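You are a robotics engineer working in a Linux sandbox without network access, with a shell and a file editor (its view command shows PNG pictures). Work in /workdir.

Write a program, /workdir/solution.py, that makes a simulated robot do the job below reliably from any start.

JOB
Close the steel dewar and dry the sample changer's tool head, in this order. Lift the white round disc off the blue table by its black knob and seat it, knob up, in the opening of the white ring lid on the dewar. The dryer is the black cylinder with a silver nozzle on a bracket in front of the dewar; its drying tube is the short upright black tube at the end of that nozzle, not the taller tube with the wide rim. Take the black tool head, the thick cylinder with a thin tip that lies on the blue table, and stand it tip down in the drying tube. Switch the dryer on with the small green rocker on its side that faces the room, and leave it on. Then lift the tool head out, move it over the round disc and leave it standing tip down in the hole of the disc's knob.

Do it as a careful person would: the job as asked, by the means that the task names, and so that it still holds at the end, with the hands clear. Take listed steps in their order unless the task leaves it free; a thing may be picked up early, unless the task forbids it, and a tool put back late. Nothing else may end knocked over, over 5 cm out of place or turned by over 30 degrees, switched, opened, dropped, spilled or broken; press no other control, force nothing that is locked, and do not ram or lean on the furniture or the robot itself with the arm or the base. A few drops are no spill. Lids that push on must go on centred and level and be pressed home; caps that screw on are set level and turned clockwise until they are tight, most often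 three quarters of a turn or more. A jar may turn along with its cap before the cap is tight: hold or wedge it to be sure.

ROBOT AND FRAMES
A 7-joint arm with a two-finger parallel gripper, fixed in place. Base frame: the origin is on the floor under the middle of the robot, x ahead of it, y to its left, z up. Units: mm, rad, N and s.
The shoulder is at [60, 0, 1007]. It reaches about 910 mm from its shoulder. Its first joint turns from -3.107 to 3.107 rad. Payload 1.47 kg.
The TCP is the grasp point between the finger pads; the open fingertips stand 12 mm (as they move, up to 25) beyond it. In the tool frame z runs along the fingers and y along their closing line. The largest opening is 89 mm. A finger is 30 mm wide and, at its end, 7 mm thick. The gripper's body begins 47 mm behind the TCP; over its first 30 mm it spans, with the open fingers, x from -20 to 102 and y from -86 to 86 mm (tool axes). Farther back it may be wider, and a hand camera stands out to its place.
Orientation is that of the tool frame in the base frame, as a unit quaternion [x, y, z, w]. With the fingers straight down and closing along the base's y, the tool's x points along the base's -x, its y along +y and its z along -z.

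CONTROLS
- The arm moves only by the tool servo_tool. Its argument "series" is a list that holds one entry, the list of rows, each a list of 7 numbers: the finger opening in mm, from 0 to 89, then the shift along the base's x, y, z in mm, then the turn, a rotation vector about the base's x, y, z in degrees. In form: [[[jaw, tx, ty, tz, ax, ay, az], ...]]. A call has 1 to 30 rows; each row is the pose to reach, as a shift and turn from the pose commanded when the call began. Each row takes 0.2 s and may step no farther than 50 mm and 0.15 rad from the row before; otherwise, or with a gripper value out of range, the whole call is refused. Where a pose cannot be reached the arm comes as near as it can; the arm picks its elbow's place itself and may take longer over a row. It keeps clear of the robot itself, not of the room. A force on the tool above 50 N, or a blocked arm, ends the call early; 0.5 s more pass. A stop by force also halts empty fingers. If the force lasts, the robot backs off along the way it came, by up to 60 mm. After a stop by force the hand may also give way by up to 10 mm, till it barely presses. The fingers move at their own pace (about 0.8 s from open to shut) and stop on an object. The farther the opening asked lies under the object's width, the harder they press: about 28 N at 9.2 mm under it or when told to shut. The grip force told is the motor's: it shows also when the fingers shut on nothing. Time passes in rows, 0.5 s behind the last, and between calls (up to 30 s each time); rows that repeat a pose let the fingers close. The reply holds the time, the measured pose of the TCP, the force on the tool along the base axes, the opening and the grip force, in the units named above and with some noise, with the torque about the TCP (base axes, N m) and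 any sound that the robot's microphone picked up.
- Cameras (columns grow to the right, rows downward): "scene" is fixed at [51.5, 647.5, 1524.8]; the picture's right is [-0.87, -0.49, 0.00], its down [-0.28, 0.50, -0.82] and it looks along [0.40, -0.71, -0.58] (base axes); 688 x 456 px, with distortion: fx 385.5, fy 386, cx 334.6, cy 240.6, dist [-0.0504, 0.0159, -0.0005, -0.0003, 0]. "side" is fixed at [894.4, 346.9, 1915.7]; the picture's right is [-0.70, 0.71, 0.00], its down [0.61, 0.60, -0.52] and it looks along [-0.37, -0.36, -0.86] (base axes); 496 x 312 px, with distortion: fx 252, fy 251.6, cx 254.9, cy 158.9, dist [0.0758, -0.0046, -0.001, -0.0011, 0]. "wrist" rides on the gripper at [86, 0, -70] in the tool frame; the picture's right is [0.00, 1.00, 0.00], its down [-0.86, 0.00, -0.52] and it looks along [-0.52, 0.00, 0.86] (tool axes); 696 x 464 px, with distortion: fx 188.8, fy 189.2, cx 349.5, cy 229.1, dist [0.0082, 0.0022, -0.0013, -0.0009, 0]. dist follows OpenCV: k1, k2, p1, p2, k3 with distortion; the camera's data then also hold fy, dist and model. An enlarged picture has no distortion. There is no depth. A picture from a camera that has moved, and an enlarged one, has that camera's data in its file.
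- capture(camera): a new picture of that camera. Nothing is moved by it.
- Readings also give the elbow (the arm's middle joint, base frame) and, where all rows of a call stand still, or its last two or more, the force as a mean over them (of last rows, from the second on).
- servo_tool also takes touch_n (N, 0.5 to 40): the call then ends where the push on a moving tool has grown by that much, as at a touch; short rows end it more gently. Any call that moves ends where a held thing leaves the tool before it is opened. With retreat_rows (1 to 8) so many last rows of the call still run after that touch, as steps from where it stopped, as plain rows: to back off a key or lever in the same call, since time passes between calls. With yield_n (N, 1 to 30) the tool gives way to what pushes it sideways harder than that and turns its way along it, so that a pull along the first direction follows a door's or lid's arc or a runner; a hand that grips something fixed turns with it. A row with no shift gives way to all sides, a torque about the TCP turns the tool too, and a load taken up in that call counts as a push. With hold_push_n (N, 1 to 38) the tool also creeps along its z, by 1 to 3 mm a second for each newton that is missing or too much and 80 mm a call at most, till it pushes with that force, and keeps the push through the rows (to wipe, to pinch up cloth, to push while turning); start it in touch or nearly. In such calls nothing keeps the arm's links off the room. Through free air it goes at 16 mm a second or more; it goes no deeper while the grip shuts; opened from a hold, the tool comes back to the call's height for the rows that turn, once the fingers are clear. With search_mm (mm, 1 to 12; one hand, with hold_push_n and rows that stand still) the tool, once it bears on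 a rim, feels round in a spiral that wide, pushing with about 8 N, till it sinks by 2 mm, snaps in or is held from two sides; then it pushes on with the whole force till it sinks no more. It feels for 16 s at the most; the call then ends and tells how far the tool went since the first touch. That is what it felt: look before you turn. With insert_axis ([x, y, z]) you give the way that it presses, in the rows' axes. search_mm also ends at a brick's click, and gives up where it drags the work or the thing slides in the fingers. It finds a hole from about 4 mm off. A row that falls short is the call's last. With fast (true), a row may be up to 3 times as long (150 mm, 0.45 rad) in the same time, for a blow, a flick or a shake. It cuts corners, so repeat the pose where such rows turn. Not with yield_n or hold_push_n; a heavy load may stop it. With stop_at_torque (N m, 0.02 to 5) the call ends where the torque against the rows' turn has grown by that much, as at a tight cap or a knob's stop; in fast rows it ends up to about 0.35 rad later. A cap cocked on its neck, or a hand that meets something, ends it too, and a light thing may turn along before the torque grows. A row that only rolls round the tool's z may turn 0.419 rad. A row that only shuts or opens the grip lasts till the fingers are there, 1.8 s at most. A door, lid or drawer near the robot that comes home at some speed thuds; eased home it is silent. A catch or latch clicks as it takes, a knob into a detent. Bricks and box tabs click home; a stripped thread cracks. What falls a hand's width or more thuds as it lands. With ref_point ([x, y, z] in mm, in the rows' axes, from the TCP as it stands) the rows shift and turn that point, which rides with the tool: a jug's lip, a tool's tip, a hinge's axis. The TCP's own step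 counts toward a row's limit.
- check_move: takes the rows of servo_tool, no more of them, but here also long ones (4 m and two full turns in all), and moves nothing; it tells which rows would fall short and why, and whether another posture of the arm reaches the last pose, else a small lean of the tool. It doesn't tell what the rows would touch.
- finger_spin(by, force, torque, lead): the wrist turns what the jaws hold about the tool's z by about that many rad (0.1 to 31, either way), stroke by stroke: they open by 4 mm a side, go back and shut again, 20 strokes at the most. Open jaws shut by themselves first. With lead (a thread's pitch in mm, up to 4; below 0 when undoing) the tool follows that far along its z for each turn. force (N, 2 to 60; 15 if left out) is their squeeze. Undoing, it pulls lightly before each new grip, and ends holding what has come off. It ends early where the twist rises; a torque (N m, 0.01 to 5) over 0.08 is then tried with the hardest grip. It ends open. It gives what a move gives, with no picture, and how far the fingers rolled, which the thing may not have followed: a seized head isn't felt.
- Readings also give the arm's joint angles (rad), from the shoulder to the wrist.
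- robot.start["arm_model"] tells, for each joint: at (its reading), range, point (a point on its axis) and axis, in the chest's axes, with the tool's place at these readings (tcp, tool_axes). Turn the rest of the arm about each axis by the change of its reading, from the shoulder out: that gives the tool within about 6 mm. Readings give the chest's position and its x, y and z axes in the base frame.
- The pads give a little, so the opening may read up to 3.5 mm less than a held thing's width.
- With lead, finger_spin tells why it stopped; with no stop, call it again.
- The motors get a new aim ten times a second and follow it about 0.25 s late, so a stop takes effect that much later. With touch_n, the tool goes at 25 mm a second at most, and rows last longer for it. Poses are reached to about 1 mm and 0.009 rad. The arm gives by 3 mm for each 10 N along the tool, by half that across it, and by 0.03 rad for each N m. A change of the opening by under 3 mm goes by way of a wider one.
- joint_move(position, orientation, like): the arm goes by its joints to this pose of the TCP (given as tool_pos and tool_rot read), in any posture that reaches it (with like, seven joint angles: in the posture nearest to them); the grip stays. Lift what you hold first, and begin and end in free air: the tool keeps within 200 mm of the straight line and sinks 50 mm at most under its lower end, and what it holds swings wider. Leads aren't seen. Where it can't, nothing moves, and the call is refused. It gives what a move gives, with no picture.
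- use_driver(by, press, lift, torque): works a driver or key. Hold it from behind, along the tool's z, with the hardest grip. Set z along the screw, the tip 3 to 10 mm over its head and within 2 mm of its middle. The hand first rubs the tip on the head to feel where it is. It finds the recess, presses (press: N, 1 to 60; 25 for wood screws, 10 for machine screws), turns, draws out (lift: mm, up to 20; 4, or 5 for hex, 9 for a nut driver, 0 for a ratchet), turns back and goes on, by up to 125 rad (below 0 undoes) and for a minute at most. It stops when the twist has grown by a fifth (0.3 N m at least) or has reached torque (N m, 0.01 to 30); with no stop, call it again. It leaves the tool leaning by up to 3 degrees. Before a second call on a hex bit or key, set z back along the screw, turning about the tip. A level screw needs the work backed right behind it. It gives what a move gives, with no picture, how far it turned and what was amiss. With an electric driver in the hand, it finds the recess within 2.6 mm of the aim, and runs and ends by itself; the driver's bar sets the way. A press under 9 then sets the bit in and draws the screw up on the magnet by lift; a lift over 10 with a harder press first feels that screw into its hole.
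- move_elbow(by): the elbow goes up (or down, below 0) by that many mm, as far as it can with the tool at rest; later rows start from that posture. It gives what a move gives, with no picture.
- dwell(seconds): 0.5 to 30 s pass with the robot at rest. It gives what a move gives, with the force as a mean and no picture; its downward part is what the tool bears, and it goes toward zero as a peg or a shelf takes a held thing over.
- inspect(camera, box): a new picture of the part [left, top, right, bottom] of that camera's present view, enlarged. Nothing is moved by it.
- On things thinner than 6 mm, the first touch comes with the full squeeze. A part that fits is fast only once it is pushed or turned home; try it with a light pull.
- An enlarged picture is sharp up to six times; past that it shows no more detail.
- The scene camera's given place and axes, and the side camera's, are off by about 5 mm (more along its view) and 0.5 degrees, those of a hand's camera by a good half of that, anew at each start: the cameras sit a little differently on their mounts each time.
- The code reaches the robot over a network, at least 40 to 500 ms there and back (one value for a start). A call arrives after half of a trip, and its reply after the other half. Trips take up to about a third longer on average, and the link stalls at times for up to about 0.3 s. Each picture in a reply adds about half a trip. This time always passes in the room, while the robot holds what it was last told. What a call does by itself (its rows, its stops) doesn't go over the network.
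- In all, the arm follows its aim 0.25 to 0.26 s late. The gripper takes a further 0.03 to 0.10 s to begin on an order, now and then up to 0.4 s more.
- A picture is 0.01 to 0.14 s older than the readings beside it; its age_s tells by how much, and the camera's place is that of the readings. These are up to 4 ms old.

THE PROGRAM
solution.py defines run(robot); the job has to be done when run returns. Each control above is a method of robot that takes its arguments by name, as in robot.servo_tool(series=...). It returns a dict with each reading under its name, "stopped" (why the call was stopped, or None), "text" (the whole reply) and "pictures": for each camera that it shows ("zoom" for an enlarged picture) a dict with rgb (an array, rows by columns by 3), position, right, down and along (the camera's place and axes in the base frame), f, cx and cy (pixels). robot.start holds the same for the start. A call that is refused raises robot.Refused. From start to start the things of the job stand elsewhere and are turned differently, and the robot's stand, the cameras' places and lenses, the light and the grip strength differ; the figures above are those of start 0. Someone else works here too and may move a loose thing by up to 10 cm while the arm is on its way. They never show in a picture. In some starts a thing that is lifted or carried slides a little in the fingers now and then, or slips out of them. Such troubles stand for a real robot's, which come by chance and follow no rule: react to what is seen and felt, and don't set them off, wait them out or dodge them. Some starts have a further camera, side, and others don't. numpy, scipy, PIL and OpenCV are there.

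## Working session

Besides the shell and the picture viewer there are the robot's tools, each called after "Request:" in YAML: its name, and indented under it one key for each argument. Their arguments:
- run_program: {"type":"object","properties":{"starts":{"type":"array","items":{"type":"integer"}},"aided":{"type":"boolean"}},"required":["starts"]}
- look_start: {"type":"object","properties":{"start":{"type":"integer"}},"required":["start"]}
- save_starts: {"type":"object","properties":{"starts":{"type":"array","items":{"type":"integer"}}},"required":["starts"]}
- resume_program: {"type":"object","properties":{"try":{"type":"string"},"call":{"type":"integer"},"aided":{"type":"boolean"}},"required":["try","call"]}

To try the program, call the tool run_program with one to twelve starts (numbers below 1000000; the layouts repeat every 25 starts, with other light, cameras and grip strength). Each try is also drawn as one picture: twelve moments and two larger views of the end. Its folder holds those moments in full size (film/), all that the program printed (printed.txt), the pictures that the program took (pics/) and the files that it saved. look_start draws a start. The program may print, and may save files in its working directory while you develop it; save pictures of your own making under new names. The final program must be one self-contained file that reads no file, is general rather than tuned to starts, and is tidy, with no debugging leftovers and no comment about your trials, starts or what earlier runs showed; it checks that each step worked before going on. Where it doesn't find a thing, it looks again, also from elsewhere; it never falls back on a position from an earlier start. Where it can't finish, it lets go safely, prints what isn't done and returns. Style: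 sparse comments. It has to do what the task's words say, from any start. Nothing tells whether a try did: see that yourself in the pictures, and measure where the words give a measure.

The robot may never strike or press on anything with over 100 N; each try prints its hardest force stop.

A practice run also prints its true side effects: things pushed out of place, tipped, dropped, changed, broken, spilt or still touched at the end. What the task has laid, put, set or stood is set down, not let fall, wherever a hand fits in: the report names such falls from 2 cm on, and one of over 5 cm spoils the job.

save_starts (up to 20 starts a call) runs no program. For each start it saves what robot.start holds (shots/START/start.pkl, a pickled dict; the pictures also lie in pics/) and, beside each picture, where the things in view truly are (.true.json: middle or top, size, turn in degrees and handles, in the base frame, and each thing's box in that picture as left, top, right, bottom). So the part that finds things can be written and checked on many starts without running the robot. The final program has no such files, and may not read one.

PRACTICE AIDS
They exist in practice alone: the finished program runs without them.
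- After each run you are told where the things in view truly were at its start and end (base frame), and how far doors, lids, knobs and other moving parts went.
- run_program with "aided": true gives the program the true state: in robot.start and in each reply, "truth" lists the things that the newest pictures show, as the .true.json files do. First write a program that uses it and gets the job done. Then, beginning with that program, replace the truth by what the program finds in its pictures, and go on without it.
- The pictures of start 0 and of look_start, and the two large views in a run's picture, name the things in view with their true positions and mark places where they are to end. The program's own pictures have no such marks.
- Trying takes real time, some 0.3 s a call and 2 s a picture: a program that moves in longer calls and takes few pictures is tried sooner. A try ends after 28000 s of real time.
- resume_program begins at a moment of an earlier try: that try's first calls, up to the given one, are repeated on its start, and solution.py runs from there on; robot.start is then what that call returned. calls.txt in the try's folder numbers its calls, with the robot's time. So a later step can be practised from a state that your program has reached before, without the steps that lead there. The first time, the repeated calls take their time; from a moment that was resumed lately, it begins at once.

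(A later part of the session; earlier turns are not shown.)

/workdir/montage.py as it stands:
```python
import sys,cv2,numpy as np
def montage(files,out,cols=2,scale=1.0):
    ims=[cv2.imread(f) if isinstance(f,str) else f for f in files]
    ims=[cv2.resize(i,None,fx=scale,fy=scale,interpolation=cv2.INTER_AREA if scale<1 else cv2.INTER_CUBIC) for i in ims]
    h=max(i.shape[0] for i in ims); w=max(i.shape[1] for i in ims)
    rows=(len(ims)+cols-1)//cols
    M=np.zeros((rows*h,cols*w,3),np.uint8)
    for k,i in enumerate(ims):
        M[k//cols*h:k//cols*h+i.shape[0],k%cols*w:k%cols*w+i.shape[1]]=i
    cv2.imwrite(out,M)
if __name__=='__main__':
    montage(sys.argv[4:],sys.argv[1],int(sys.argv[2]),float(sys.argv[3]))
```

```bash
cd /workdir && cat src/c_vision.py
```

```text
class Pose(NamedTuple):
    """Where a round thing is: a point on its axis, and the axis."""
    origin: np.ndarray
    axis: np.ndarray = UP

    def at(self, distance):
        return self.origin + distance * self.axis


class Picture:
    def __init__(self, data):
        self.rgb = np.asarray(data["rgb"], np.float32)
        self.eye = np.array(data["position"], float)
        self.axes = Rotation.from_matrix([data["right"], data["down"], data["along"]]).as_matrix()
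        self.focal = np.array([data["f"], data.get("fy", data["f"])])
        self.middle = np.array([data["cx"], data["cy"]])
        self.dist = np.array(data.get("dist", np.zeros(5)), float)

    def remount(self, error):
        """Corrects the camera's place by a shift and a turn, both in its own axes."""
        self.eye = self.eye + error[:3] @ self.axes
        self.axes = turn(error[3:]).T @ self.axes
        return self

    def project(self, points):
        local = (points - self.eye) @ self.axes.T
        xy = np.clip(local[..., :2] / np.maximum(local[..., 2:], 1e-3), -2.2, 2.2)
        k1, k2, p1, p2, _ = self.dist
        square = (xy * xy).sum(-1, keepdims=True)
        xy = xy * (1 + square * (k1 + square * k2) + 2 * xy @ [[p2], [p1]]) + square * [p2, p1]
        return self.middle + self.focal * xy

    def shades(self, points, tone):
        """A mix of the colour channels at points in the room; nan outside the picture."""
        pixels = self.project(points).astype(np.float32)
        return cv2.remap(self.rgb @ np.float32(tone), pixels, None, cv2.INTER_LINEAR, borderValue=np.nan)


class Shape:
    """The edges by which a round thing is known, as samples along its rims and walls."""

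    def __init__(self, *edges, tone=(0.33, 0.34, 0.33)):
        self.level, self.radius, self.phase, self.light, self.cap, self.is_wall = np.vstack(edges).T
        self.tone = tone

    @staticmethod
    def ring(level, radius, light, count):
        """A whole circle; light is 1 where its outside is the lighter side, else -1."""
        return [[level, radius, phase, light, 0, 0] for phase in np.arange(count) * 360 / count]

    @staticmethod
    def end(level, radius, cap, phases):
        """The outline of a dark cylinder's end that faces along (1) or against (-1) the axis."""
        return [[level, radius, side * phase, 1, cap, 0] for phase in phases for side in (1, -1)]

    @staticmethod
    def wall(first, last, radius, count):
        """Both sides of a dark cylinder."""
        return [[level, radius, side, 1, 0, 1] for level in np.linspace(first, last, count) for side in (1, -1)]

    def outline(self, pose, eye):
        """Edge points and, square to the line of sight, their directions toward the lighter side."""
        origin, axis = pose.origin[..., None, :], pose.axis[..., None, :]
        height = dot(eye - origin, axis)
        toward = eye - origin - height[..., None] * axis + 1e-6
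        grazing = np.arccos(np.minimum(self.radius / np.linalg.norm(toward, axis=-1), 1))
        phase = np.radians(np.where(self.cap * (height - self.level) > 0, 180 - self.phase, self.phase))
        phase = np.where(self.is_wall, self.phase * grazing, phase)[..., None]
        radial = np.cos(phase) * unit(toward) + np.sin(phase) * np.cross(axis, unit(toward))
        points = origin + self.level[:, None] * axis + self.radius[:, None] * radial
        across = unit(np.cross(np.where(self.is_wall[:, None], axis, np.cross(axis, radial)), points - eye))
        return points, across * (self.light * np.sign(dot(across, radial + self.cap[:, None] * axis)))[..., None]

    def match(self, picture, poses, reach):
        """For many poses, how well the shades this far to either side of the edges agree: -1 to 1."""
        origins, axes = np.broadcast_arrays(*poses)
        scores = []
        for k in range(0, len(origins), 4000):
            points, across = self.outline(Pose(origins[k:k + 4000], axes[k:k + 4000]), picture.eye)
            light, dark = (picture.shades(points + side * reach * across, self.tone) for side in (1, -1))
            scores.append(np.nan_to_num(np.tanh(8 * (light - dark) / (abs(light + dark) + 20))).mean(-1))
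        return np.concatenate(scores)

    def search(self, picture, poses, reach, count=4):
        """The best few poses, well apart from each other."""
        origins, axes = np.broadcast_arrays(*poses)
        scores, found = self.match(picture, poses, reach), []
        for _ in range(count):
            k = scores.argmax()
            if scores[k] > 0.2:
                found.append(Pose(origins[k], axes[k]))
            scores[(np.linalg.norm(origins - origins[k], axis=1) < 3 * reach) & (axes @ axes[k] > 0.998)] = 0
        return found

    def edges(self, picture, pose, reach):
        """Model points, the planes of sight of the edges seen near them, and each point's gap to its plane."""
        points, across = self.outline(pose, picture.eye)
        pixel = norm(points.mean(0) - picture.eye) / picture.focal[0]
        steps = np.arange(-reach - 2 * pixel, reach + 2 * pixel, pixel / 4)
        shades = picture.shades(points[:, None] + steps[:, None] * across[:, None], self.tone)
        seen = np.isfinite(shades).all(1)
        points, across, shades = points[seen], across[seen], shades[seen]
        slope = gaussian_filter1d(shades, 4, order=1)
        peak = (slope > np.roll(slope, 1, 1)) & (slope >= np.roll(slope, -1, 1)) & (abs(steps) < reach + pixel)
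        strength = peak * 14 * slope / (abs(shades) + 25)
        best = (np.sqrt(np.maximum(strength, 0)) / (1 + (steps / (reach + pixel)) ** 2)).argmax(1)
        clear = strength[np.arange(len(best)), best] > 0.06
        return points[clear], across[clear], -steps[best[clear]], max(pixel, 0.4), seen.sum()

    def fit(self, pictures, pose, slack, reach=6.0, mount_slack=(1e-6, 1e-6)):
        """Refines a pose. slack is how far it may be off: sideways, in height, in tilt and in heading.
        Returns the pose, the share of the edges that agree with it, and the camera's mounting error."""
        stiffness = 1 / np.repeat([*slack, *mount_slack], [2, 1, 2, 1, 3, 3]) ** 2
        total = np.zeros(12)
        for window in np.r_[reach, np.geomspace(reach, 1.0, 5), 1.0]:
            views = [copy(picture).remount(total[6:]) for picture in pictures]
            rows, gaps, pixels, seen = [], [], [], 0
            for view in views:
                points, across, gap, pixel, count = self.edges(view, pose, window)
                spin = np.radians(np.cross(points - pose.origin, across))
                pan = np.radians(np.cross(across, points - view.eye))
                rows.append(np.hstack([across, spin, -across @ view.axes.T, pan @ view.axes.T]))
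                gaps.append(gap)
                pixels.append(np.full(len(gap), pixel))
                seen += max(count, 0.7 * len(self.level))
            rows, gaps, pixels = np.vstack(rows), np.concatenate(gaps), np.concatenate(pixels)
            step = np.zeros(12)
            for scale in np.geomspace(window / 2, window / 8, 6):
                weights = 1 / (1 + ((gaps + rows @ step) / (scale + pixels / 3)) ** 2) ** 2 / pixels ** 2
                step = -np.linalg.solve(rows.T * weights @ rows + np.diag(stiffness),
                                        rows.T * weights @ gaps + stiffness * total)
            total += step
            pose = Pose(pose.origin + step[:3], turn(step[3:6]) @ pose.axis)
        return pose, (abs(gaps + rows @ step) < 0.8 * pixels + 0.2).sum() / seen, total[6:]

    def best(self, picture, poses, reach, slack):
        """The best fitting pose near any of these and its quality, or (None, 0)."""
        fits = [self.fit([picture], pose, slack, reach + 1)[:2] for pose in self.search(picture, poses, reach)]
        return max(fits, key=lambda fit: fit[1], default=(None, 0.0))


def grid(centre, half, step):
    """Points of a level circular patch."""
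    ticks = np.arange(-half, half + step / 2, step)
    offsets = np.stack(np.meshgrid(ticks, ticks, [0.0]), -1).reshape(-1, 3)
    return centre + offsets[np.linalg.norm(offsets, axis=1) <= half + step / 2]


def combine(origins, axes):
    return Pose(np.repeat(origins, len(axes), 0), np.tile(axes, (len(origins), 1)))


def around(pose, half, step, spread=0):
    """Poses shifted up to half sideways and turned up to spread about the vertical."""
    axes = [turn(k * UP) @ pose.axis for k in np.arange(-spread, spread + 0.1, 0.75 * step)]
    return combine(grid(pose.origin, half, step), axes)


class Thing(NamedTuple):
    name: str
    sketch: Shape  # a few edges, for searching wide pictures
    shape: Shape
    step: float  # of that search
    span: tuple  # levels along the axis, and the radius round them, that a close-up has to show
    slack: tuple
    quality: float


# Origins: the seat in the lid, the underside of the disc, the tube's mouth, the shoulder behind the tool's tip.
ring, end, wall = Shape.ring, Shape.end, Shape.wall
HEAD_EDGES = end(-139.5, 28, -1, (10, 30, 50)) + wall(-136, -109, 28, 8)
BODY_EDGES = end(-106, 28, 1, (50, 56, 62, 68)) + end(-95.6, 19.6, 1, (56, 63, 70)) + wall(-78, -5, 14.55, 14)
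TIP_EDGES = end(-0.2, 14.55, 1, (34, 41, 48, 55)) + wall(18, 43, 5.7, 6) + end(45, 5.7, 1, (5, 20, 35, 50))
NOT_BLACK, BLUE = (-0.5, 0, 1.5), (-1, 0, 1.15)

LID = Thing("ring lid", Shape(ring(-2.3, 84.6, 1, 16), ring(9.8, 157.2, -1, 20)),
            Shape(ring(-2.3, 84.6, 1, 60), ring(9.8, 157.2, -1, 60)), 10, ([5], 170), (20, 10, 0.01, 0.01), 0.6)
DISC = Thing("disc", Shape(ring(11.9, 35.8, 1, 12), ring(6.6, 95, -1, 20)),
             Shape(ring(11.9, 35.8, 1, 32), ring(31, 21.4, -1, 24), ring(31, 10.5, 1, 16), ring(6.6, 95, -1, 48)),
             10, ([10], 110), (20, 5, 3, 0.01), 0.5)
UPTURNED_DISC = Thing("upturned disc", Shape(ring(30, 95, -1, 24)),
                      Shape(ring(30, 95, -1, 48), ring(30, 10.5, 1, 24)), 10, ([30], 110), (20, 3, 3, 0.01), 0.7)
TUBE = Thing("drying tube", Shape(ring(0, 14.5, 1, 12), ring(0, 19.8, 1, 12)),
             Shape(ring(0, 14.5, 1, 36), ring(0, 19.8, 1, 24)), 3, ([0], 60), (5, 0.5, 0.01, 0.01), 0.65)
TOOL = Thing("tool head",
             Shape(wall(-130, -112, 28, 2), end(-106, 28, 1, [50]), wall(-82, -8, 14.55, 6), end(0, 14.55, 1, [45]),
                   wall(22, 36, 5.7, 2), end(45, 5.7, 1, [10]), tone=BLUE),
             Shape(HEAD_EDGES, BODY_EDGES, TIP_EDGES, tone=NOT_BLACK), 8, ([-130, 40], 45), (10, 1, 0.3, 10), 0.6)
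STANDING_TOOL = Shape(HEAD_EDGES, BODY_EDGES, tone=NOT_BLACK)
HELD_TOOL = Shape(wall(-45, -5, 14.55, 12), wall(4, 12, 5.4, 3), TIP_EDGES, tone=NOT_BLACK)


def green_patch(picture):
    """The line of sight to the largest green patch and its height as an angle, or None."""
    red, green, blue = cv2.split(cv2.GaussianBlur(picture.rgb, (0, 0), 1))
    mask = (green > 1.45 * red + 8) & (green > 1.15 * blue + 2)
    boxes = cv2.connectedComponentsWithStats(mask.astype(np.uint8))[2][1:]
    if not len(boxes) or boxes[:, 4].max() < 40:
        return None
    box = boxes[boxes[:, 4].argmax()]
    middle = box[:2] + (box[2:4] - 1) / 2
    return unit(np.r_[(middle - picture.middle) / picture.focal, 1] @ picture.axes), box[3] / picture.focal[1]


class Eye:
    """The wrist camera."""

    def __init__(self, robot, arm):
        self.robot, self.arm = robot, arm
        self.lens = Picture(robot.start["pictures"]["wrist"])
        self.place, self.axes = (self.lens.eye - arm.pos) @ arm.rot, self.lens.axes @ arm.rot
        self.error = np.zeros(6)

    def face(self, target, side, tilt, distance):
        """Takes the camera to where it sees the target above the fingers."""
        rot = aim(self.arm.radial(target) + side, tilt)
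        pos = target - rot @ (distance * unit(self.axes[2] - 0.14 * self.axes[1]) + self.place)
        self.arm.go(self.arm.within_reach(at_height(pos, max(pos[2], CLEAR - 45)), rot), rot)

    def wide(self):
        return Picture(self.robot.capture(camera="wrist")["pictures"]["wrist"]).remount(self.error)

    def zoom(self, pose, levels, radius):
        """A close-up of everything within the radius of these levels on a pose's axis."""
        lens = self.lens
        lens.eye, lens.axes = self.arm.pos + self.arm.rot @ self.place, self.axes @ self.arm.rot.T
        offsets = radius * np.vstack([lens.axes[:2], -lens.axes[:2]])
        pixels = lens.project(np.vstack([pose.at(level) + offsets for level in levels]))
        corner = np.array(lens.rgb.shape[1::-1]) - 1
        box = np.r_[np.clip(pixels.min(0), 0, corner - 40), np.clip(pixels.max(0), 40, corner)]
        reply = self.robot.inspect(camera="wrist", box=box.astype(int).tolist())
        return Picture(reply["pictures"]["zoom"]).remount(self.error)

    def measure(self, thing, rough, half=18):
        """The thing's pose from a close-up, or None if it is not near the rough pose."""
        step = 0.3 * thing.step
        poses = around(rough, half, step, 12 * (thing is TOOL))
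        pose, quality = thing.shape.best(self.zoom(rough, *thing.span), poses, step, thing.slack)
        return pose if quality > thing.quality else None

    def locate(self, hints, *things):
        """Searches round the hinted poses, then all round the robot, each time from another side.
        Returns the first of the things that it finds, and its pose."""
        sweep = [hints[-1]._replace(origin=at_height(self.arm.model.shoulder + 560 * heading(k), hints[-1].origin[2]))
                 for k in (45, 0, 90, -45, -90)]
        for hint, (side, tilt) in zip(hints + hints[-1:] + sweep, cycle([(0, 35), (-25, 42), (25, 28)])):
            self.face(hint.origin, side, tilt, 320)
            picture = self.wide()
            for thing in things:
                poses = around(hint, 240, thing.step, 180 * (thing is TOOL))
                for rough in thing.sketch.search(picture, poses, 0.85 * thing.step):
                    pose = self.measure(thing, rough)
                    if pose:
                        return thing, pose
        raise Trouble(f"the {things[0].name} is not to be found")

    def calibrate(self, lid):
        """Views the lid from four sides, which gives its place and the camera's true mounting."""
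        self.error, pictures = np.zeros(6), []
        for side, tilt in ((0, 35), (-70, 35), (0, 8), (70, 35)):
            self.face(lid.origin, side, tilt, 270)
            pictures.append(self.zoom(lid, *LID.span))
        lid, quality, error = LID.shape.fit(pictures, lid, (20, 0.1, 0.01, 0.01), 8, (5, 0.5))
        if quality < LID.quality:
            raise Trouble("the views of the ring lid do not agree")
        self.error = error
        return Pose(at_height(lid.origin, SEAT))

    def hand_view(self):
        """A close-up of what the fingers hold, with the camera's place given in the tool frame."""
        self.arm.rest(0.6)
        pos, rot = self.arm.pos, self.arm.rot
        picture = self.zoom(Pose(pos, rot @ turn([0, SLANT + 8, 0])[:, 2]), [0, 110], 35)
        picture.eye, picture.axes = (picture.eye - pos) @ rot, picture.axes @ rot
        return picture

    def held_tool(self):
        """The tool head's pose in the tool frame, sought at every depth from the crook to the fingertips."""
        picture, fits = self.hand_view(), []
        for deepest in (-40, -22, -4, 14):
            slant, level, side, depth = np.mgrid[40:104:3, -24:10:4, -4:5:4, deepest:deepest + 18:3].reshape(4, -1)
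            axes = np.c_[np.sin(np.radians(slant)), 0 * slant, np.cos(np.radians(slant))]
            poses = Pose(np.c_[0 * side, side, depth] - (NECK + level)[:, None] * axes, axes)
            fits.append(HELD_TOOL.best(picture, poses, 2.5, (20, 20, 10, 10)))
        held, quality = max(fits, key=lambda fit: fit[1])
        if quality < 0.7:
            raise Trouble("the tool head is not seen in the fingers")
        return held

    def still_holds(self, held):
        return HELD_TOOL.fit([self.hand_view()], held, (0.3, 0.3, 0.3, 0.3), 1.5)[1] > 0.4

    def standing_tool(self, hole):
        """The pose of the tool head if it stands in the hole, else None."""
        poses = combine(grid(hole, 8, 4), unit(grid(-140 * UP, 28, 3.5)))
        pose, quality = STANDING_TOOL.best(self.zoom(Pose(hole), [0, 130], 45), poses, 2.5, (4, 2, 10, 10))
        return pose if quality > 0.6 and norm(pose.origin - hole) < 14 else None
```

```bash
cd /workdir && cat src/d_job.py
```

```text
def lying(place):
    """The tool head on the table: it rests on its thick end and its tip."""
    return Pose(at_height(place, TABLE + 16), aim(0, 83)[:, 2])


class Job:
    def __init__(self, robot):
        self.robot = robot
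        self.arm = Arm(robot)
        self.eye = Eye(robot, self.arm)
        self.lid = self.tube = self.knob = self.along_table = None
        self.knob_side = 0  # a second grip on the knob comes from another side
        self.view_offsets = cycle((0, -30, 25))  # and a second look at the held tool head from another place
        self.disc_hints, self.tool_hints = [], []
        self.tool_hole = None  # the hole in which the tool head may be standing
        self.taken_at = None  # the hand's pose when it shut on what it holds
        self.disc_axis = None  # of the held disc, in the tool frame

    def sightings(self, thing, height):
        """Where the first pictures seem to show a thing, the likeliest place first."""
        poses = Pose(grid(at_height(self.arm.model.shoulder, height), 820, thing.step))
        scores = [thing.sketch.match(Picture(data), poses, 0.9 * thing.step)
                  for data in self.robot.start["pictures"].values()]
        return [Pose(poses.origin[score.argmax()]) for score in sorted(scores, key=np.max, reverse=True)]

    def find_lid(self):
        _, rough = self.eye.locate(self.sightings(LID, SEAT), LID)
        self.lid = self.eye.calibrate(Pose(at_height(rough.origin, SEAT))).origin
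        self.disc_hints = self.sightings(DISC, TABLE)

    def find_tube(self):
        toward_tube = heading(bearing(self.disc_hints[0].origin - self.lid) + 150)
        _, tube = self.eye.locate([Pose(at_height(self.lid + 450 * toward_tube, MOUTH))], TUBE)
        self.eye.face(tube.origin, -20, 40, 240)
        tube = self.eye.measure(TUBE, tube, half=6)
        if tube is None:
            raise Trouble("the drying tube is not where it was first seen")
        self.tube, self.along_table = tube.origin, bearing(self.lid - tube.origin) + 32.3

    def on_table(self, distance, height=TABLE):
        """A place in the table's clear strip between the hose and the lamps, this far from the lid's middle."""
        return at_height(self.lid + distance * heading(self.along_table - 2.7), height)

    def seat_disc(self):
        if not self.arm.holding:
            self.take_disc()
        self.check_knob()
        if norm((self.arm.pos - self.lid)[:2]) > 200:
            self.carry_disc()
        self.lay_disc()
        self.eye.face(self.lid, 0, 30, 250)
        disc = self.eye.measure(DISC, Pose(self.lid))
        if not disc or norm(disc.origin - self.lid) > 7 or disc.origin[2] > SEAT + 1.7 or angle(disc.axis, UP) > 1.2:
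            raise Trouble("the disc does not lie in its seat")
        self.knob = at_height(disc.origin, SEAT + KNOB_TOP)

    def find_disc(self):
        thing, disc = self.eye.locate(self.disc_hints, DISC, UPTURNED_DISC)
        if thing is UPTURNED_DISC:
            self.turn_disc_over(disc.origin)
            _, disc = self.eye.locate(self.disc_hints, DISC)
        self.disc_hints.insert(0, Pose(disc.origin))
        return disc

    def turn_disc_over(self, centre):
        """Pinches the rim of a disc that fell on its knob, rolls it over and lays it down like a page."""
        arm = self.arm
        azimuth = arm.radial(centre) - np.interp(norm((centre - arm.model.shoulder)[:2]), [400, 500], [60, 33])
        beside = at_height(centre, TABLE + 40) - 120 * heading(azimuth)
        arm.go(beside + 90 * UP, aim(azimuth, 52, -90))
        arm.grip(44)
        arm.line(beside, step=8, touch=3)
        arm.feel(41 * heading(azimuth), 4, step=4)
        self.shut()
        arm.move(at_height(arm.pos, TABLE + 170), step=10)
        if not 3 < arm.opening < 12:
            raise Trouble("the fingers missed the rim of the upturned disc")
        centre = self.on_table(385)
        self.disc_hints.insert(0, Pose(centre))
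        azimuth = arm.radial(centre) - 65
        over = centre - 43 * heading(azimuth)
        for roll in (-90, 0, 90):
            arm.travel(over + 170 * UP, aim(azimuth, 52, roll))
        arm.line(over + 100 * UP, step=6, touch=1.5)
        arm.grip(44)
        arm.line(over - 40 * heading(azimuth) + 42 * UP, step=6, touch=6)
        arm.move(arm.pos - 45 * heading(azimuth), step=8)
        arm.move(arm.pos - 60 * arm.rot[:, 2] + 60 * UP)
        arm.grip(OPEN)

    def disc_grasp(self, disc):
        """Fingertips flat on the disc; beside the dewar, the camera is turned away from it."""
        arm, outward, above = self.arm, disc.origin - self.lid, disc.at(50)
        azimuth = bearing(outward) if norm(outward) > 200 else arm.radial(above)
        tilt = swing(UP, disc.axis) if angle(disc.axis, UP) > 1.5 else np.eye(3)
        rot = tilt @ aim(azimuth + self.knob_side, 0)
        if not arm.reaches(above, rot):
            rot = arm.leaned(above, tilt @ aim(arm.radial(above), 0))
        return disc.at(DISC_TOP) - fingertip(80) * rot[:, 2], rot

    def take_disc(self):
        """The knob is a cone that holds only at its foot, so the fingertips go down onto the disc."""
        arm = self.arm
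        disc = self.find_disc()
        grasp, rot = self.disc_grasp(disc)
        arm.go(arm.within_reach(grasp + 90 * UP, rot), rot)
        arm.grip(80)
        disc = self.eye.measure(DISC, disc)
        if not disc:
            raise Trouble("the disc is no longer where it was")
        grasp, rot = self.disc_grasp(disc)
        arm.move(arm.within_reach(grasp + 45 * UP, rot), rot)
        arm.move(grasp + 28 * UP, step=10)
        touched = arm.feel(-36 * UP, 3, step=3)
        there = self.eye.measure(DISC, disc, half=6)
        if not touched or not there or norm((there.origin - disc.origin)[:2]) > 4 or arm.pos[2] > grasp[2] + 6:
            raise Trouble("the knob is not between the fingers")
        arm.line(arm.commanded[0] - 2 * UP)
        self.shut()
        self.knob_side, self.disc_axis = 22 - self.knob_side, disc.axis @ arm.rot
        arm.line(arm.pos + 32 * UP, step=6)

    def disc_at(self, centre, azimuth, pitch=0.0):
        """The hand's pose that holds the disc there, with the camera toward the azimuth."""
        rot = turn(-pitch * heading(azimuth)) @ aim(azimuth, 0) @ swing(self.disc_axis, -UP)
        rot = self.arm.leaned(centre + 30 * UP, rot)
        return centre - (fingertip(72) + DISC_TOP) * rot[:, 2], rot

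    def carry_disc(self):
        """Raises the disc beside the dewar and takes it closely over the flange and the lid's edge. One finger
        leads and one follows, so that a disc that slides is borne at once and stays between them."""
        arm = self.arm
        foot, *ramp = (self.disc_at(self.on_table(*place), self.along_table - 90, pitch) for *place, pitch in RAMP)
        arm.move(at_height(foot[0], arm.pos[2]), step=15)
        self.check_knob()
        arm.move(*foot, step=20)
        self.check_knob()
        self.disc_hints.insert(0, Pose(self.lid))
        if arm.path(ramp, step=30):
            raise Trouble("the disc did not get over the flange")
        self.check_knob()

    def check_knob(self):
        if self.arm.opening < KNOB_GRIP or self.arm.weight() < 1.2:
            self.let_go()
            raise Trouble("the knob slid in the fingers")

    def lay_disc(self):
        arm = self.arm
        seated, rot = self.disc_at(self.lid, bearing(arm.rot[:, 0]))
        arm.move(seated + 16 * UP, rot, step=15)
        arm.feel(-24 * UP, 4)
        if arm.holding and arm.pos[2] > seated[2] + 2:
            arm.settle()
        arm.grip(82)
        above = arm.pos + 40 * UP
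        arm.move(above, arm.leaned(above, rot), step=10)
        arm.grip(OPEN)

    def shut(self):
        self.arm.grip(SHUT)
        self.taken_at = self.arm.pos, self.arm.rot

    def let_go(self):
        """Lowers whatever is between the fingers until it is borne, and opens."""
        if self.arm.jaw == SHUT and self.arm.opening > 4:
            self.arm.feel((TABLE - self.arm.pos[2]) * UP, 3, step=4)
        self.arm.grip(OPEN)

    def stand_tool_in_tube(self):
        self.stand_tool(self.tube)

    def stand_tool_in_knob(self):
        self.stand_tool(self.knob)

    def stand_tool(self, hole):
        if not self.arm.holding:
            tool = None if self.tool_hole is None else self.view_standing_tool(self.tool_hole)
            if tool:
                self.take_standing_tool(tool, self.tool_hole)
            else:
                self.take_lying_tool()
        self.carry_tool(hole)
        self.insert_tool(hole)
        self.release_tool(hole)
        if not self.eye.standing_tool(hole):
            raise Trouble("the tool head does not stand in the hole")

    def facing_hole(self, hole, tilt=SLANT):
        """The hand at a hole, with the camera underneath and beside the dryer's nozzle."""
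        return aim(self.arm.radial(hole) + 20, tilt, 180)

    def stand_back(self, hole):
        """A place from which the camera sees all of the tool head in a hole, clear of the taller tube."""
        rot = self.facing_hole(hole)
        return hole + 110 * UP - 70 * rot[:, 2] + 50 * rot[:, 1], rot

    def view_standing_tool(self, hole):
        self.arm.go(*self.stand_back(hole), CARRY)
        return self.eye.standing_tool(hole)

    def reach_neck(self, tool, rot, short):
        self.arm.move(tool.at(NECK) - 65 * rot[:, 2], rot)
        if self.arm.line(tool.at(NECK) - short * rot[:, 2], step=10, touch=5):
            raise Trouble("the fingers met something on their way to the tool head")

    def lift_tool(self, pos, rot):
        arm = self.arm
        self.shut()
        if not 25 < arm.opening < 33:
            arm.grip(OPEN)
            raise Trouble("the fingers missed the tool head's neck")
        arm.line(pos, rot, step=6)
        if not 25 < arm.opening < 33 or arm.weight() < 1.8:
            self.let_go()
            raise Trouble("the tool head did not come up with the hand")

    def take_standing_tool(self, tool, hole):
        self.reach_neck(tool, swing(-UP, tool.axis) @ self.facing_hole(hole), 0)
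        held = Pose((tool.origin - self.arm.pos) @ self.arm.rot, tool.axis @ self.arm.rot)
        self.lift_tool(*self.tool_in_hole(held, hole, 12))
        self.arm.move(*self.tool_in_hole(held, hole, -10), step=8)

    def take_lying_tool(self):
        arm = self.arm
        _, tool = self.eye.locate(self.tool_hints + [lying(self.on_table(600))], TOOL)
        self.tool_hints = [lying(tool.origin)]
        rot = arm.leaned(tool.at(NECK) + 30 * UP, aim(bearing(tool.axis), 83 - SLANT))
        arm.go(arm.within_reach(tool.at(NECK) - 110 * rot[:, 2], rot), rot)
        tool = self.confirm_tool(tool)
        self.reach_neck(tool, rot, 6)
        self.confirm_tool(tool)
        self.lift_tool(arm.pos + 8 * UP, rot)
        self.roll_tool(tool)

    def roll_tool(self, tool):
        """Low over the table and away from its edge, rolls the hand until the tool head lies on a finger."""
        arm = self.arm
        spot = at_height(self.lid + 615 * heading(self.along_table - 1.3), arm.pos[2])
        yaw = wrap(arm.radial(spot) - 10 - bearing(tool.axis))
        first = turn(yaw * UP) @ arm.rot
        twist = turn_vector(aim(arm.radial(spot) + 35, 90, 90) @ first.T)
        arm.move(spot + (6 + abs(yaw) / 3) * UP, turn(0.15 * twist) @ first, step=15)
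        if self.eye.held_tool().at(NECK)[2] > 13:
            self.let_go()
            raise Trouble("the tool head slid toward the fingertips")
        for share, height in ((0.35, 18), (0.6, 42), (1, 100)):
            arm.travel(spot + height * UP, turn(share * twist) @ first)

    def confirm_tool(self, before):
        tool = self.eye.measure(TOOL, before, half=9)
        if not tool or norm(tool.at(NECK) - before.at(NECK)) > 6:
            raise Trouble("the tool head is no longer where it was")
        return tool

    def tool_in_hole(self, held, hole, depth):
        """The hand's pose with the tip this deep in a hole. The deeper it is, the more upright the tool head."""
        slant = angle(held.axis, UP)
        tilt = np.interp(depth, [-10, 12, TIP], np.minimum([91, 87, 40 + slant / 2], slant + np.array([21, 16, 0])))
        rot = self.facing_hole(hole, tilt)
        pos = hole - 8 * UP - rot @ held.at(TIP + 8 - depth)
        return at_height(pos, max(pos[2], hole[2] - 19 - (rot @ CAMERA_CORNER)[2])), rot

    def carry_tool(self, hole):
        """On the way the fingers point a little upward: should the grip give, the collar rests on them."""
        arm, beside = self.arm, next(self.view_offsets) * heading(self.arm.radial(hole) + 90)
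        across = [at_height(arm.pos, CARRY), at_height(hole, CARRY)] if norm((arm.pos - hole)[:2]) > 120 else []
        for place in (arm.pos + 15 * UP, *across, hole + 165 * UP + beside):
            rot = self.facing_hole(place, 95)
            arm.travel(arm.within_reach(place, rot), rot)

    def insert_tool(self, hole):
        arm, held = self.arm, self.eye.held_tool()
        for depth in (-10, 12):
            pos, rot = self.tool_in_hole(held, hole, depth)
            arm.line(pos, rot, step=8, touch=4)
            if not self.eye.still_holds(held):
                raise Trouble("the tool head slid in the fingers")
        if not arm.is_at(pos, rot):
            raise Trouble("the tool head's tip missed the hole")
        pos, rot = self.tool_in_hole(held, hole, TIP + 6)
        arm.line(pos, rot, step=3, touch=4)
        if arm.pos[2] > pos[2] + 22:
            raise Trouble("the tool head does not go into the hole")

    def release_tool(self, hole):
        """Ducks out from under the tool head's thick end before backing away."""
        arm, rot = self.arm, self.facing_hole(hole)
        self.tool_hole = hole
        arm.grip(OPEN)
        arm.move(at_height(arm.pos - 17 * rot[:, 2], hole[2] - NECK), rot, step=4)
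        if arm.weight() > 1.8:
            arm.grip(SHUT)
            raise Trouble("the tool head hangs on the hand")
        arm.move(arm.pos - 60 * rot[:, 2], step=15)
        arm.move(*self.stand_back(hole))

    def find_rocker(self, rot, tips):
        """Triangulates the green rocker from two places in front of the dryer."""
        guess = at_height(self.tube + 160 * heading(self.along_table + 10), MOUTH - 65)
        back, rays = -heading(bearing(rot[:, 2])), []
        for out, up in ((110, 160), (100, 20), (130, 90), (70, 120)):
            self.arm.go(guess + out * back + up * UP - tips, rot, CLEAR if not rays else TABLE)
            picture = self.eye.zoom(Pose(guess), [0], 90)
            patch = green_patch(picture)
            if patch:
                rays.append((np.eye(3) - np.outer(patch[0], patch[0]), picture.eye))
            if len(rays) == 2:
                rocker = np.linalg.solve(sum(a for a, _ in rays), sum(a @ eye for a, eye in rays))
                if all(norm(a @ (rocker - eye)) < 4 for a, eye in rays) and norm(rocker - guess) < 90:
                    return rocker
                rays.pop(0)
        raise Trouble("the green rocker is not to be found")

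    def switch_on(self):
        """Presses the rocker's upper half, marked I, with the edge of the shut fingers."""
        arm = self.arm
        facing = self.along_table - 90
        rot, inward = aim(facing - 12, 55), heading(facing)
        tips = rot @ [15, 0, fingertip(SHUT)]
        arm.move(arm.within_reach(at_height(arm.pos, CLEAR), arm.rot))
        arm.grip(SHUT)
        rocker = self.find_rocker(rot, tips)
        ready = rocker + 10 * UP - 70 * inward - tips
        arm.move(ready, rot)
        before = green_patch(self.eye.zoom(Pose(rocker), [0], 45))
        arm.move(ready + 54 * inward)
        arm.heard = ""
        arm.feel(24 * inward, 8, step=1.5)
        arm.move(ready)
        after = green_patch(self.eye.zoom(Pose(rocker), [0], 45))
        arm.move(ready - 20 * inward + 200 * UP)
        arm.grip(OPEN)
        if "click" not in arm.heard and not (before and after and after[1] > 1.08 * before[1]):
            raise Trouble("the rocker did not tip over")
        arm.rest(10)

    def clear_hand(self):
        self.arm.move(self.arm.pos - 60 * heading(bearing(self.arm.rot[:, 2])) + 40 * UP)

    def recover(self):
        """Leaves the hand empty and free, unless it still holds its load."""
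        arm = self.arm
        arm.rest(1)
        if not arm.holding:
            self.let_go()
            arm.line(arm.pos - 50 * arm.rot[:, 2], step=10)

    def put_back(self):
        """Sets a held thing down where it was taken up, and lifts the hand."""
        arm = self.arm
        if arm.holding:
            pos, rot = self.taken_at
            arm.go(arm.within_reach(pos + 100 * UP, rot), rot, CARRY)
            arm.move(pos + 60 * UP)
        self.let_go()
        arm.move(arm.pos - 50 * arm.rot[:, 2], step=10)

    def attempt(self, step, tries=10):
        for _ in range(tries):
            try:
                step()
                return True
            except (Trouble, self.robot.Refused) as trouble:
                print(f"{step.__name__.replace('_', ' ')}: {trouble}")
                self.recover()
        return False


def run(robot):
    job = Job(robot)
    steps = [job.find_lid, job.find_tube, job.seat_disc, job.stand_tool_in_tube, job.switch_on,
             job.stand_tool_in_knob, job.clear_hand]
    for done, step in enumerate(steps):
        if not job.attempt(step):
            job.attempt(job.put_back, tries=1)
            print("Not done:", ", ".join(step.__name__.replace("_", " ") for step in steps[done:]))
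            return
    print("The dewar is closed, the dryer is on and the tool head stands in the disc's knob.")
```

```bash
cd /workdir && cat pick.py && cat tr.py && cat t44.py | head -60; cat t45.py | head -60; cat src/dev_spy.py src/dev_wrap.py; cat rep.py
```

```text
# pick.py RUN N... : the pictures of these traced calls as v/pN.png
import sys,pickle,cv2
L=pickle.load(open('runs/'+sys.argv[1]+'/log.pkl','rb'))
T=[l for l in open('runs/'+sys.argv[1]+'/trace.txt') if l.startswith('#') and 'REFUSED' not in l]
idx={int(l[1:].split()[0]):i+1 for i,l in enumerate(T)}
for n in sys.argv[2:]:
    e=L[idx[int(n)]]
    for k,p in e['pics'].items(): cv2.imwrite('v/p%s.png'%n,cv2.imdecode(p['png'],1)[...,::-1])
import sys,re
# tr.py run [from-pattern [lines]] : compact trace
L=open('runs/'+sys.argv[1]+'/trace.txt').read().splitlines()
if len(sys.argv)>2:
    k=[i for i,l in enumerate(L) if re.search(sys.argv[2],l)]; k=k[0] if k else 0
    L=L[max(0,k-int(sys.argv[4]) if len(sys.argv)>4 else k):k+(int(sys.argv[3]) if len(sys.argv)>3 else 40)]
for l in L:
    l=re.sub(r' q=\[.*?\]','',l).replace('stopped in row','STOP').replace('the force on the tool changed by as much as was asked; the commanded po','touch').replace(', ',' ')
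    print(l[:170])
import sys,glob,pickle; sys.path.insert(0,'v')
from sol import *
def pic(e):
    d=dict(e['pics']['zoom']); d['rgb']=cv2.imdecode(d['png'],1); return Picture(d)
import re
for run in sorted(glob.glob('runs/050*')):
    L=pickle.load(open(run+'/log.pkl','rb')); T=open(run+'/trace.txt').read()
    err=np.array(eval(re.search(r'CAL \[.*?\] (\[.*?\])',T).group(1)))
    prior=None; last=None
    for k,e in enumerate(L):
        if e['tag']=='carry_tool': prior=None; last='carry'
        if e['tag']=='held_tool' and e['call']=='inspect' and last=='carry':
            P=pic(e).remount(err); pos=np.array(e['last']['tool_pos']); rot=Rotation.from_quat(e['last']['tool_rot']).as_matrix()
            if prior is None:
                fits=[]
                for deepest in (-40, -22, -4, 14):
                    slant, level, side, depth = np.mgrid[40:104:3, -24:10:4, -4:5:4, deepest:deepest + 18:3].reshape(4, -1)
                    axes = np.c_[np.sin(np.radians(slant)), 0 * slant, np.cos(np.radians(slant))] @ rot.T
                    poses = Pose(pos + np.c_[0 * side, side, depth] @ rot.T - (NECK + level)[:, None] * axes, axes)
                    fits.append(HELD_TOOL.best(P, poses, 2.5, (20, 20, 10, 10)))
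                p,q=max(fits,key=lambda f:f[1]); prior=Pose((p.origin-pos)@rot,p.axis@rot)
                print(run[5:],'first %.2f'%q)
            else:
                out=[]
                for dz,dx,da in ((0,0,0),(0,7,0),(3,0,0),(-3,0,0),(6,0,0),(-6,0,0),(12,0,0),(-12,0,0),(30,0,0),(0,0,6),(0,0,-6)):
                    ax=turn([0,da,0])@prior.axis; o=prior.at(NECK)-NECK*ax+[0,0,dz]+dx*ax
                    w=Pose(pos+rot@o,rot@ax)
                    p,q,_=HELD_TOOL.fit([P],w,(0.3,0.3,0.3,0.3),1.5)
                    out.append('%.2f/%.1f'%(q,norm(p.at(TIP)-w.at(TIP))))
                print('    ',*out)
exec(open('t44.py').read().split("for run in")[0])
cases=[]
for run in sorted(glob.glob('runs/050*')):
    L=pickle.load(open(run+'/log.pkl','rb')); T=open(run+'/trace.txt').read()
    err=np.array(eval(re.search(r'CAL \[.*?\] (\[.*?\])',T).group(1)))
    prior=None; last=None
    for k,e in enumerate(L):
        if e['tag']=='carry_tool': prior=None; last='carry'
        if e['tag']=='held_tool' and e['call']=='inspect' and last=='carry':
            P=pic(e).remount(err); pos=np.array(e['last']['tool_pos']); rot=Rotation.from_quat(e['last']['tool_rot']).as_matrix()
            if prior is None:
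                fits=[]
                for deepest in (-40, -22, -4, 14):
                    slant, level, side, depth = np.mgrid[40:104:3, -24:10:4, -4:5:4, deepest:deepest + 18:3].reshape(4, -1)
                    axes = np.c_[np.sin(np.radians(slant)), 0 * slant, np.cos(np.radians(slant))] @ rot.T
                    poses = Pose(pos + np.c_[0 * side, side, depth] @ rot.T - (NECK + level)[:, None] * axes, axes)
                    fits.append(HELD_TOOL.best(P, poses, 2.5, (20, 20, 10, 10)))
                p,q=max(fits,key=lambda f:f[1]); prior=Pose((p.origin-pos)@rot,p.axis@rot)
            else: cases.append((P,pos,rot,prior))
for slack,reach in (((0.3,)*4,1.5),((1,1,1,1),2),((2,2,2,2),2),((1,3,1,1),2),((3,3,3,3),3)):
    print(slack,reach)
    for dz,dx,da in ((0,0,0),(0,7,0),(6,0,0),(-6,0,0),(12,0,0),(-12,0,0),(30,0,0),(0,0,10),(0,0,-10),(30,-10,-15)):
        Q=[];D=[]
        for P,pos,rot,prior in cases:
            ax=turn([0,da,0])@prior.axis; o=prior.at(NECK)-NECK*ax+[0,0,dz]+dx*ax
            w=Pose(pos+rot@o,rot@ax)
            p,q,_=HELD_TOOL.fit([P],w,slack,reach); Q.append(q); D.append(norm(p.at(TIP)-w.at(TIP)))
        print('   ',dz,dx,da,'q',np.percentile(Q,[0,10,50,90,100]).round(2),'d',np.percentile(D,[0,50,100]).round(1))

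import pickle as _pickle
_TRACE = []
def trace(*a): _TRACE.append(' '.join(str(x) for x in a))
class Spy:
    def __init__(self, robot):
        self.r = robot; self.Refused = robot.Refused; self.start = dict(robot.start); self.n = 0; self.log = []
        if 'arm_model' not in self.start: self.start.update(ARMSTART)
        self.truth = {t['name']: t for t in robot.start.get('truth', [])}
        self.tag = 'start'; self.last = robot.start
        self._keep('start', {}, robot.start)
    def _keep(self, name, kw, o):
        self.log.append(dict(call=name, tag=self.tag, kw={k: v for k, v in kw.items() if k != 'series'}, out={k: v for k, v in o.items() if k != 'pictures'},
                             pics={k: {**{a: b for a, b in p.items() if a != 'rgb'}, 'png': cv2.imencode('.jpg', p['rgb'], [1, 98, cv2.IMWRITE_JPEG_SAMPLING_FACTOR, cv2.IMWRITE_JPEG_SAMPLING_FACTOR_444])[1] if SAVE_PICS else None} for k, p in o.get('pictures', {}).items()}, last={k: v for k, v in self.last.items() if k not in ('pictures', 'truth')}))
    def save(self):
        _pickle.dump(self.log, open('log.pkl', 'wb')); open('trace.txt', 'w').write('\n'.join(_TRACE) + '\n')
    def __getattr__(self, name):
        def call(**kw):
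            self.n += 1
            try: o = getattr(self.r, name)(**kw)
            except self.r.Refused as e:
                trace('#%d %s REFUSED %s' % (self.n, name, e)); raise
            self.truth.update({t['name']: t for t in o.get('truth', [])})
            if 'tool_pos' in o:
                self.last = o
                extra = [l for l in o['text'].splitlines() if l.startswith(('heard', 'out of'))]
                trace('#%d %s t=%.0f p=%s F=%s o=%s q=%s %s %s' % (self.n, name[:5], o['t'], o['tool_pos'], o['ft_force'], o['opening'], np.round(o['joint angles'], 2).tolist(), (o['stopped'] or '')[:90], extra or ''))
            else:
                trace('#%d %s %s' % (self.n, name, self.tag), *['| %s %s t%s y%s' % (t['name'], t.get('centre'), t.get('tilt'), t.get('yaw')) for t in o.get('truth', []) if t['name'] in ('round disc', 'tool head')])
            self._keep(name, kw, o)
            return o
        return call
SAVE_PICS = True

import sys as _sys, time as _time, traceback as _tb
def _r(v): return np.round(np.asarray(v, float), 1).tolist()
def _instrument():
    best = Shape.best
    def traced(self, picture, poses, reach, slack):
        pose, q = best(self, picture, poses, reach, slack)
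        trace('      BEST %s q=%.2f' % (_sys._getframe(1).f_code.co_name, q), *([] if pose is None else [_r(pose.origin), 'tilt %.1f az %.0f' % (min(angle(pose.axis, UP), angle(pose.axis, -UP)), bearing(pose.axis))]))
        return pose, q
    Shape.best = traced
    fit = Shape.fit
    def traced_fit(self, *a, **k):
        out = fit(self, *a, **k)
        if _sys._getframe(1).f_code.co_name == 'still_holds': trace('      STILL q=%.2f' % out[1])
        return out
    Shape.fit = traced_fit
    def wrap_method(cls, name):
        f = getattr(cls, name)
        def g(self, *a, **k):
            old = self.robot.tag; self.robot.tag = name + ('-' + a[0].name.split()[-1] if a and isinstance(a[0], Thing) else '')
            if name not in ('measure', 'held_tool', 'still_holds', 'standing_tool'): trace('>>', self.robot.tag)
            try:
                out = f(self, *a, **k)
                if name == 'calibrate': trace('      CAL', _r(out.origin), np.round(self.error, 2).tolist(), self.robot.truth.get('ring lid seat', {}).get('top'))
                if name == 'find_rocker': trace('      ROCKER', _r(out), self.robot.truth.get('dryer switch', {}).get('centre'))
                return out
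            except Exception as e:
                if cls is Job and name in ('find_lid', 'find_tube', 'seat_disc', 'stand_tool', 'switch_on', 'clear_hand', 'put_back'): trace('!! %s after call %d: %s' % (name, self.robot.n, e))
                raise
            finally: self.robot.tag = old
        g.__name__ = name
        setattr(cls, name, g)
    for n in ('locate', 'measure', 'calibrate', 'held_tool', 'still_holds', 'standing_tool'): wrap_method(Eye, n)
    for n in ('find_lid', 'find_tube', 'seat_disc', 'take_disc', 'carry_disc', 'lay_disc', 'stand_tool', 'take_lying_tool', 'take_standing_tool', 'view_standing_tool', 'roll_tool', 'insert_tool', 'carry_tool', 'release_tool', 'turn_disc_over', 'switch_on', 'find_rocker', 'clear_hand', 'recover', 'put_back'): wrap_method(Job, n)
_instrument()
_run = run
def run(robot):
    robot = Spy(robot)
    try: _run(robot)
    finally: robot.save()
import sys,glob,re,pickle,numpy as np
from scipy.spatial.transform import Rotation as R
for run in sorted(sum([glob.glob('runs/'+a+'*') for a in sys.argv[1:]],[])):
    try: T=open(run+'/trace.txt').read()
    except FileNotFoundError: print(run,'no trace'); continue
    L=pickle.load(open(run+'/log.pkl','rb'))
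    out=[]
    for e in L:
        if e['tag']=='held_tool' and e['call']=='inspect':
            t={t['name']:t for t in e['out'].get('truth',[])}.get('tool head')
            if t:
                p=np.array(e['last']['tool_pos']);r=R.from_quat(e['last']['tool_rot']).as_matrix()
                c=(np.array(t['centre'])-p)@r; out.append('(%.0f,%.0f)'%(c[0],c[2]))
    q=lambda n: ' '.join(re.findall(r'BEST %s q=(\S+)'%n,T))
    print(run[5:],'ref',T.count('REFUSED'),'oor',T.count('out of reach'),'held',' '.join('%.2f'%max(map(float,q('held_tool').split()[i:i+4])) for i in range(0,len(q('held_tool').split()),4)),'stand',q('standing_tool'),'meas min',min(re.findall(r'BEST measure q=(\S+)',T),default=None),*out)
    for l in re.findall(r'^!!.*',T,re.M): print('     ',l[:150])
```

```bash
cd /workdir && python3 tr.py 055_start27 carry_tool 30 3 | cut -c1-220 | head -70
```

```text
#63 joint t=126 p=[104.5 735.9 854.4] F=[0.3 0.1 -4.9] o=29.3  
#64 joint t=128 p=[104.7 735.2 877.7] F=[0.7 -0.3 -3.7] o=29.3  
#65 joint t=130 p=[104.3 735.4 936.4] F=[1.4 0.0 -5.3] o=29.3  
>> carry_tool
#66 joint t=134 p=[104.2 735.2 950.4] F=[0.6 -0.1 -3.7] o=35.9  
#67 joint t=138 p=[104.7 735.9 1198.2] F=[0.3 -0.2 -4.2] o=35.9  
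#68 joint t=142 p=[477.4 550.3 1207.0] F=[0.0 0.5 -3.9] o=34.8  
#69 joint t=143 p=[665.7 205.3 1207.2] F=[0.0 0.3 -3.9] o=34.8  
#70 joint t=146 p=[629.0 -154.3 1199.0] F=[-0.2 0.6 -3.4] o=34.8  
#71 joint t=148 p=[628.6 -155.2 1092.6] F=[1.0 -0.5 -4.7] o=34.8  
>> insert_tool
#72 dwell t=150 p=[628.6 -155.0 1092.4] F=[0.3 0.4 -4.0] o=34.8  
#73 inspect held_tool | round disc [529.0 290.0 1023.0] t0 y-128.0 | tool head [600.0 -149.0 1055.0] t12 y18.0
      BEST held_tool q=0.62 [82.2 -2.0 -46.0] tilt 79.8 az -3
      BEST held_tool q=0.00
      BEST held_tool q=0.00
      BEST held_tool q=0.00
!! stand_tool after call 73: the tool head is not seen in the fingers
>> recover
#74 dwell t=153 p=[628.6 -155.0 1092.4] F=[0.1 -0.4 -4.2] o=34.8  
>> stand_tool
>> carry_tool
#75 joint t=155 p=[629.3 -154.5 1108.0] F=[-0.1 0.6 -3.5] o=33.1  
#76 joint t=157 p=[620.7 -184.0 1092.7] F=[-0.1 -0.2 -3.4] o=31.9  
>> insert_tool
#77 dwell t=158 p=[620.8 -183.7 1092.9] F=[-0.5 0.3 -3.9] o=31.9  
#78 inspect held_tool | round disc [529.0 290.0 1023.0] t0 y-128.0 | tool head [593.0 -177.0 1056.0] t11 y15.0
      BEST held_tool q=0.47 [86.9 -0.2 -46.1] tilt 86.4 az 3
      BEST held_tool q=0.00
      BEST held_tool q=0.00
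      BEST held_tool q=0.00
!! stand_tool after call 78: the tool head is not seen in the fingers
>> recover
```

```bash
cd /workdir && python3 pick.py 055_start27 73 78 && grep -n "held_tool\b" runs/055_start27/trace.txt | grep inspect | head -3; python3 montage.py v/m.png 2 1.0 v/p73.png v/p78.png; python3 -c "
import cv2; print(cv2.imread('/workdir/v/p73.png').shape)"
```

```text
87:#62 inspect held_tool | round disc [529.0, 290.0, 1023.0] t0 y-128.0 | tool head [109.0, 756.0, 839.0] t86 y-134.0
104:#73 inspect held_tool | round disc [529.0, 290.0, 1023.0] t0 y-128.0 | tool head [600.0, -149.0, 1055.0] t12 y18.0
118:#78 inspect held_tool | round disc [529.0, 290.0, 1023.0] t0 y-128.0 | tool head [593.0, -177.0, 1056.0] t11 y15.0
(460, 696, 3)
```

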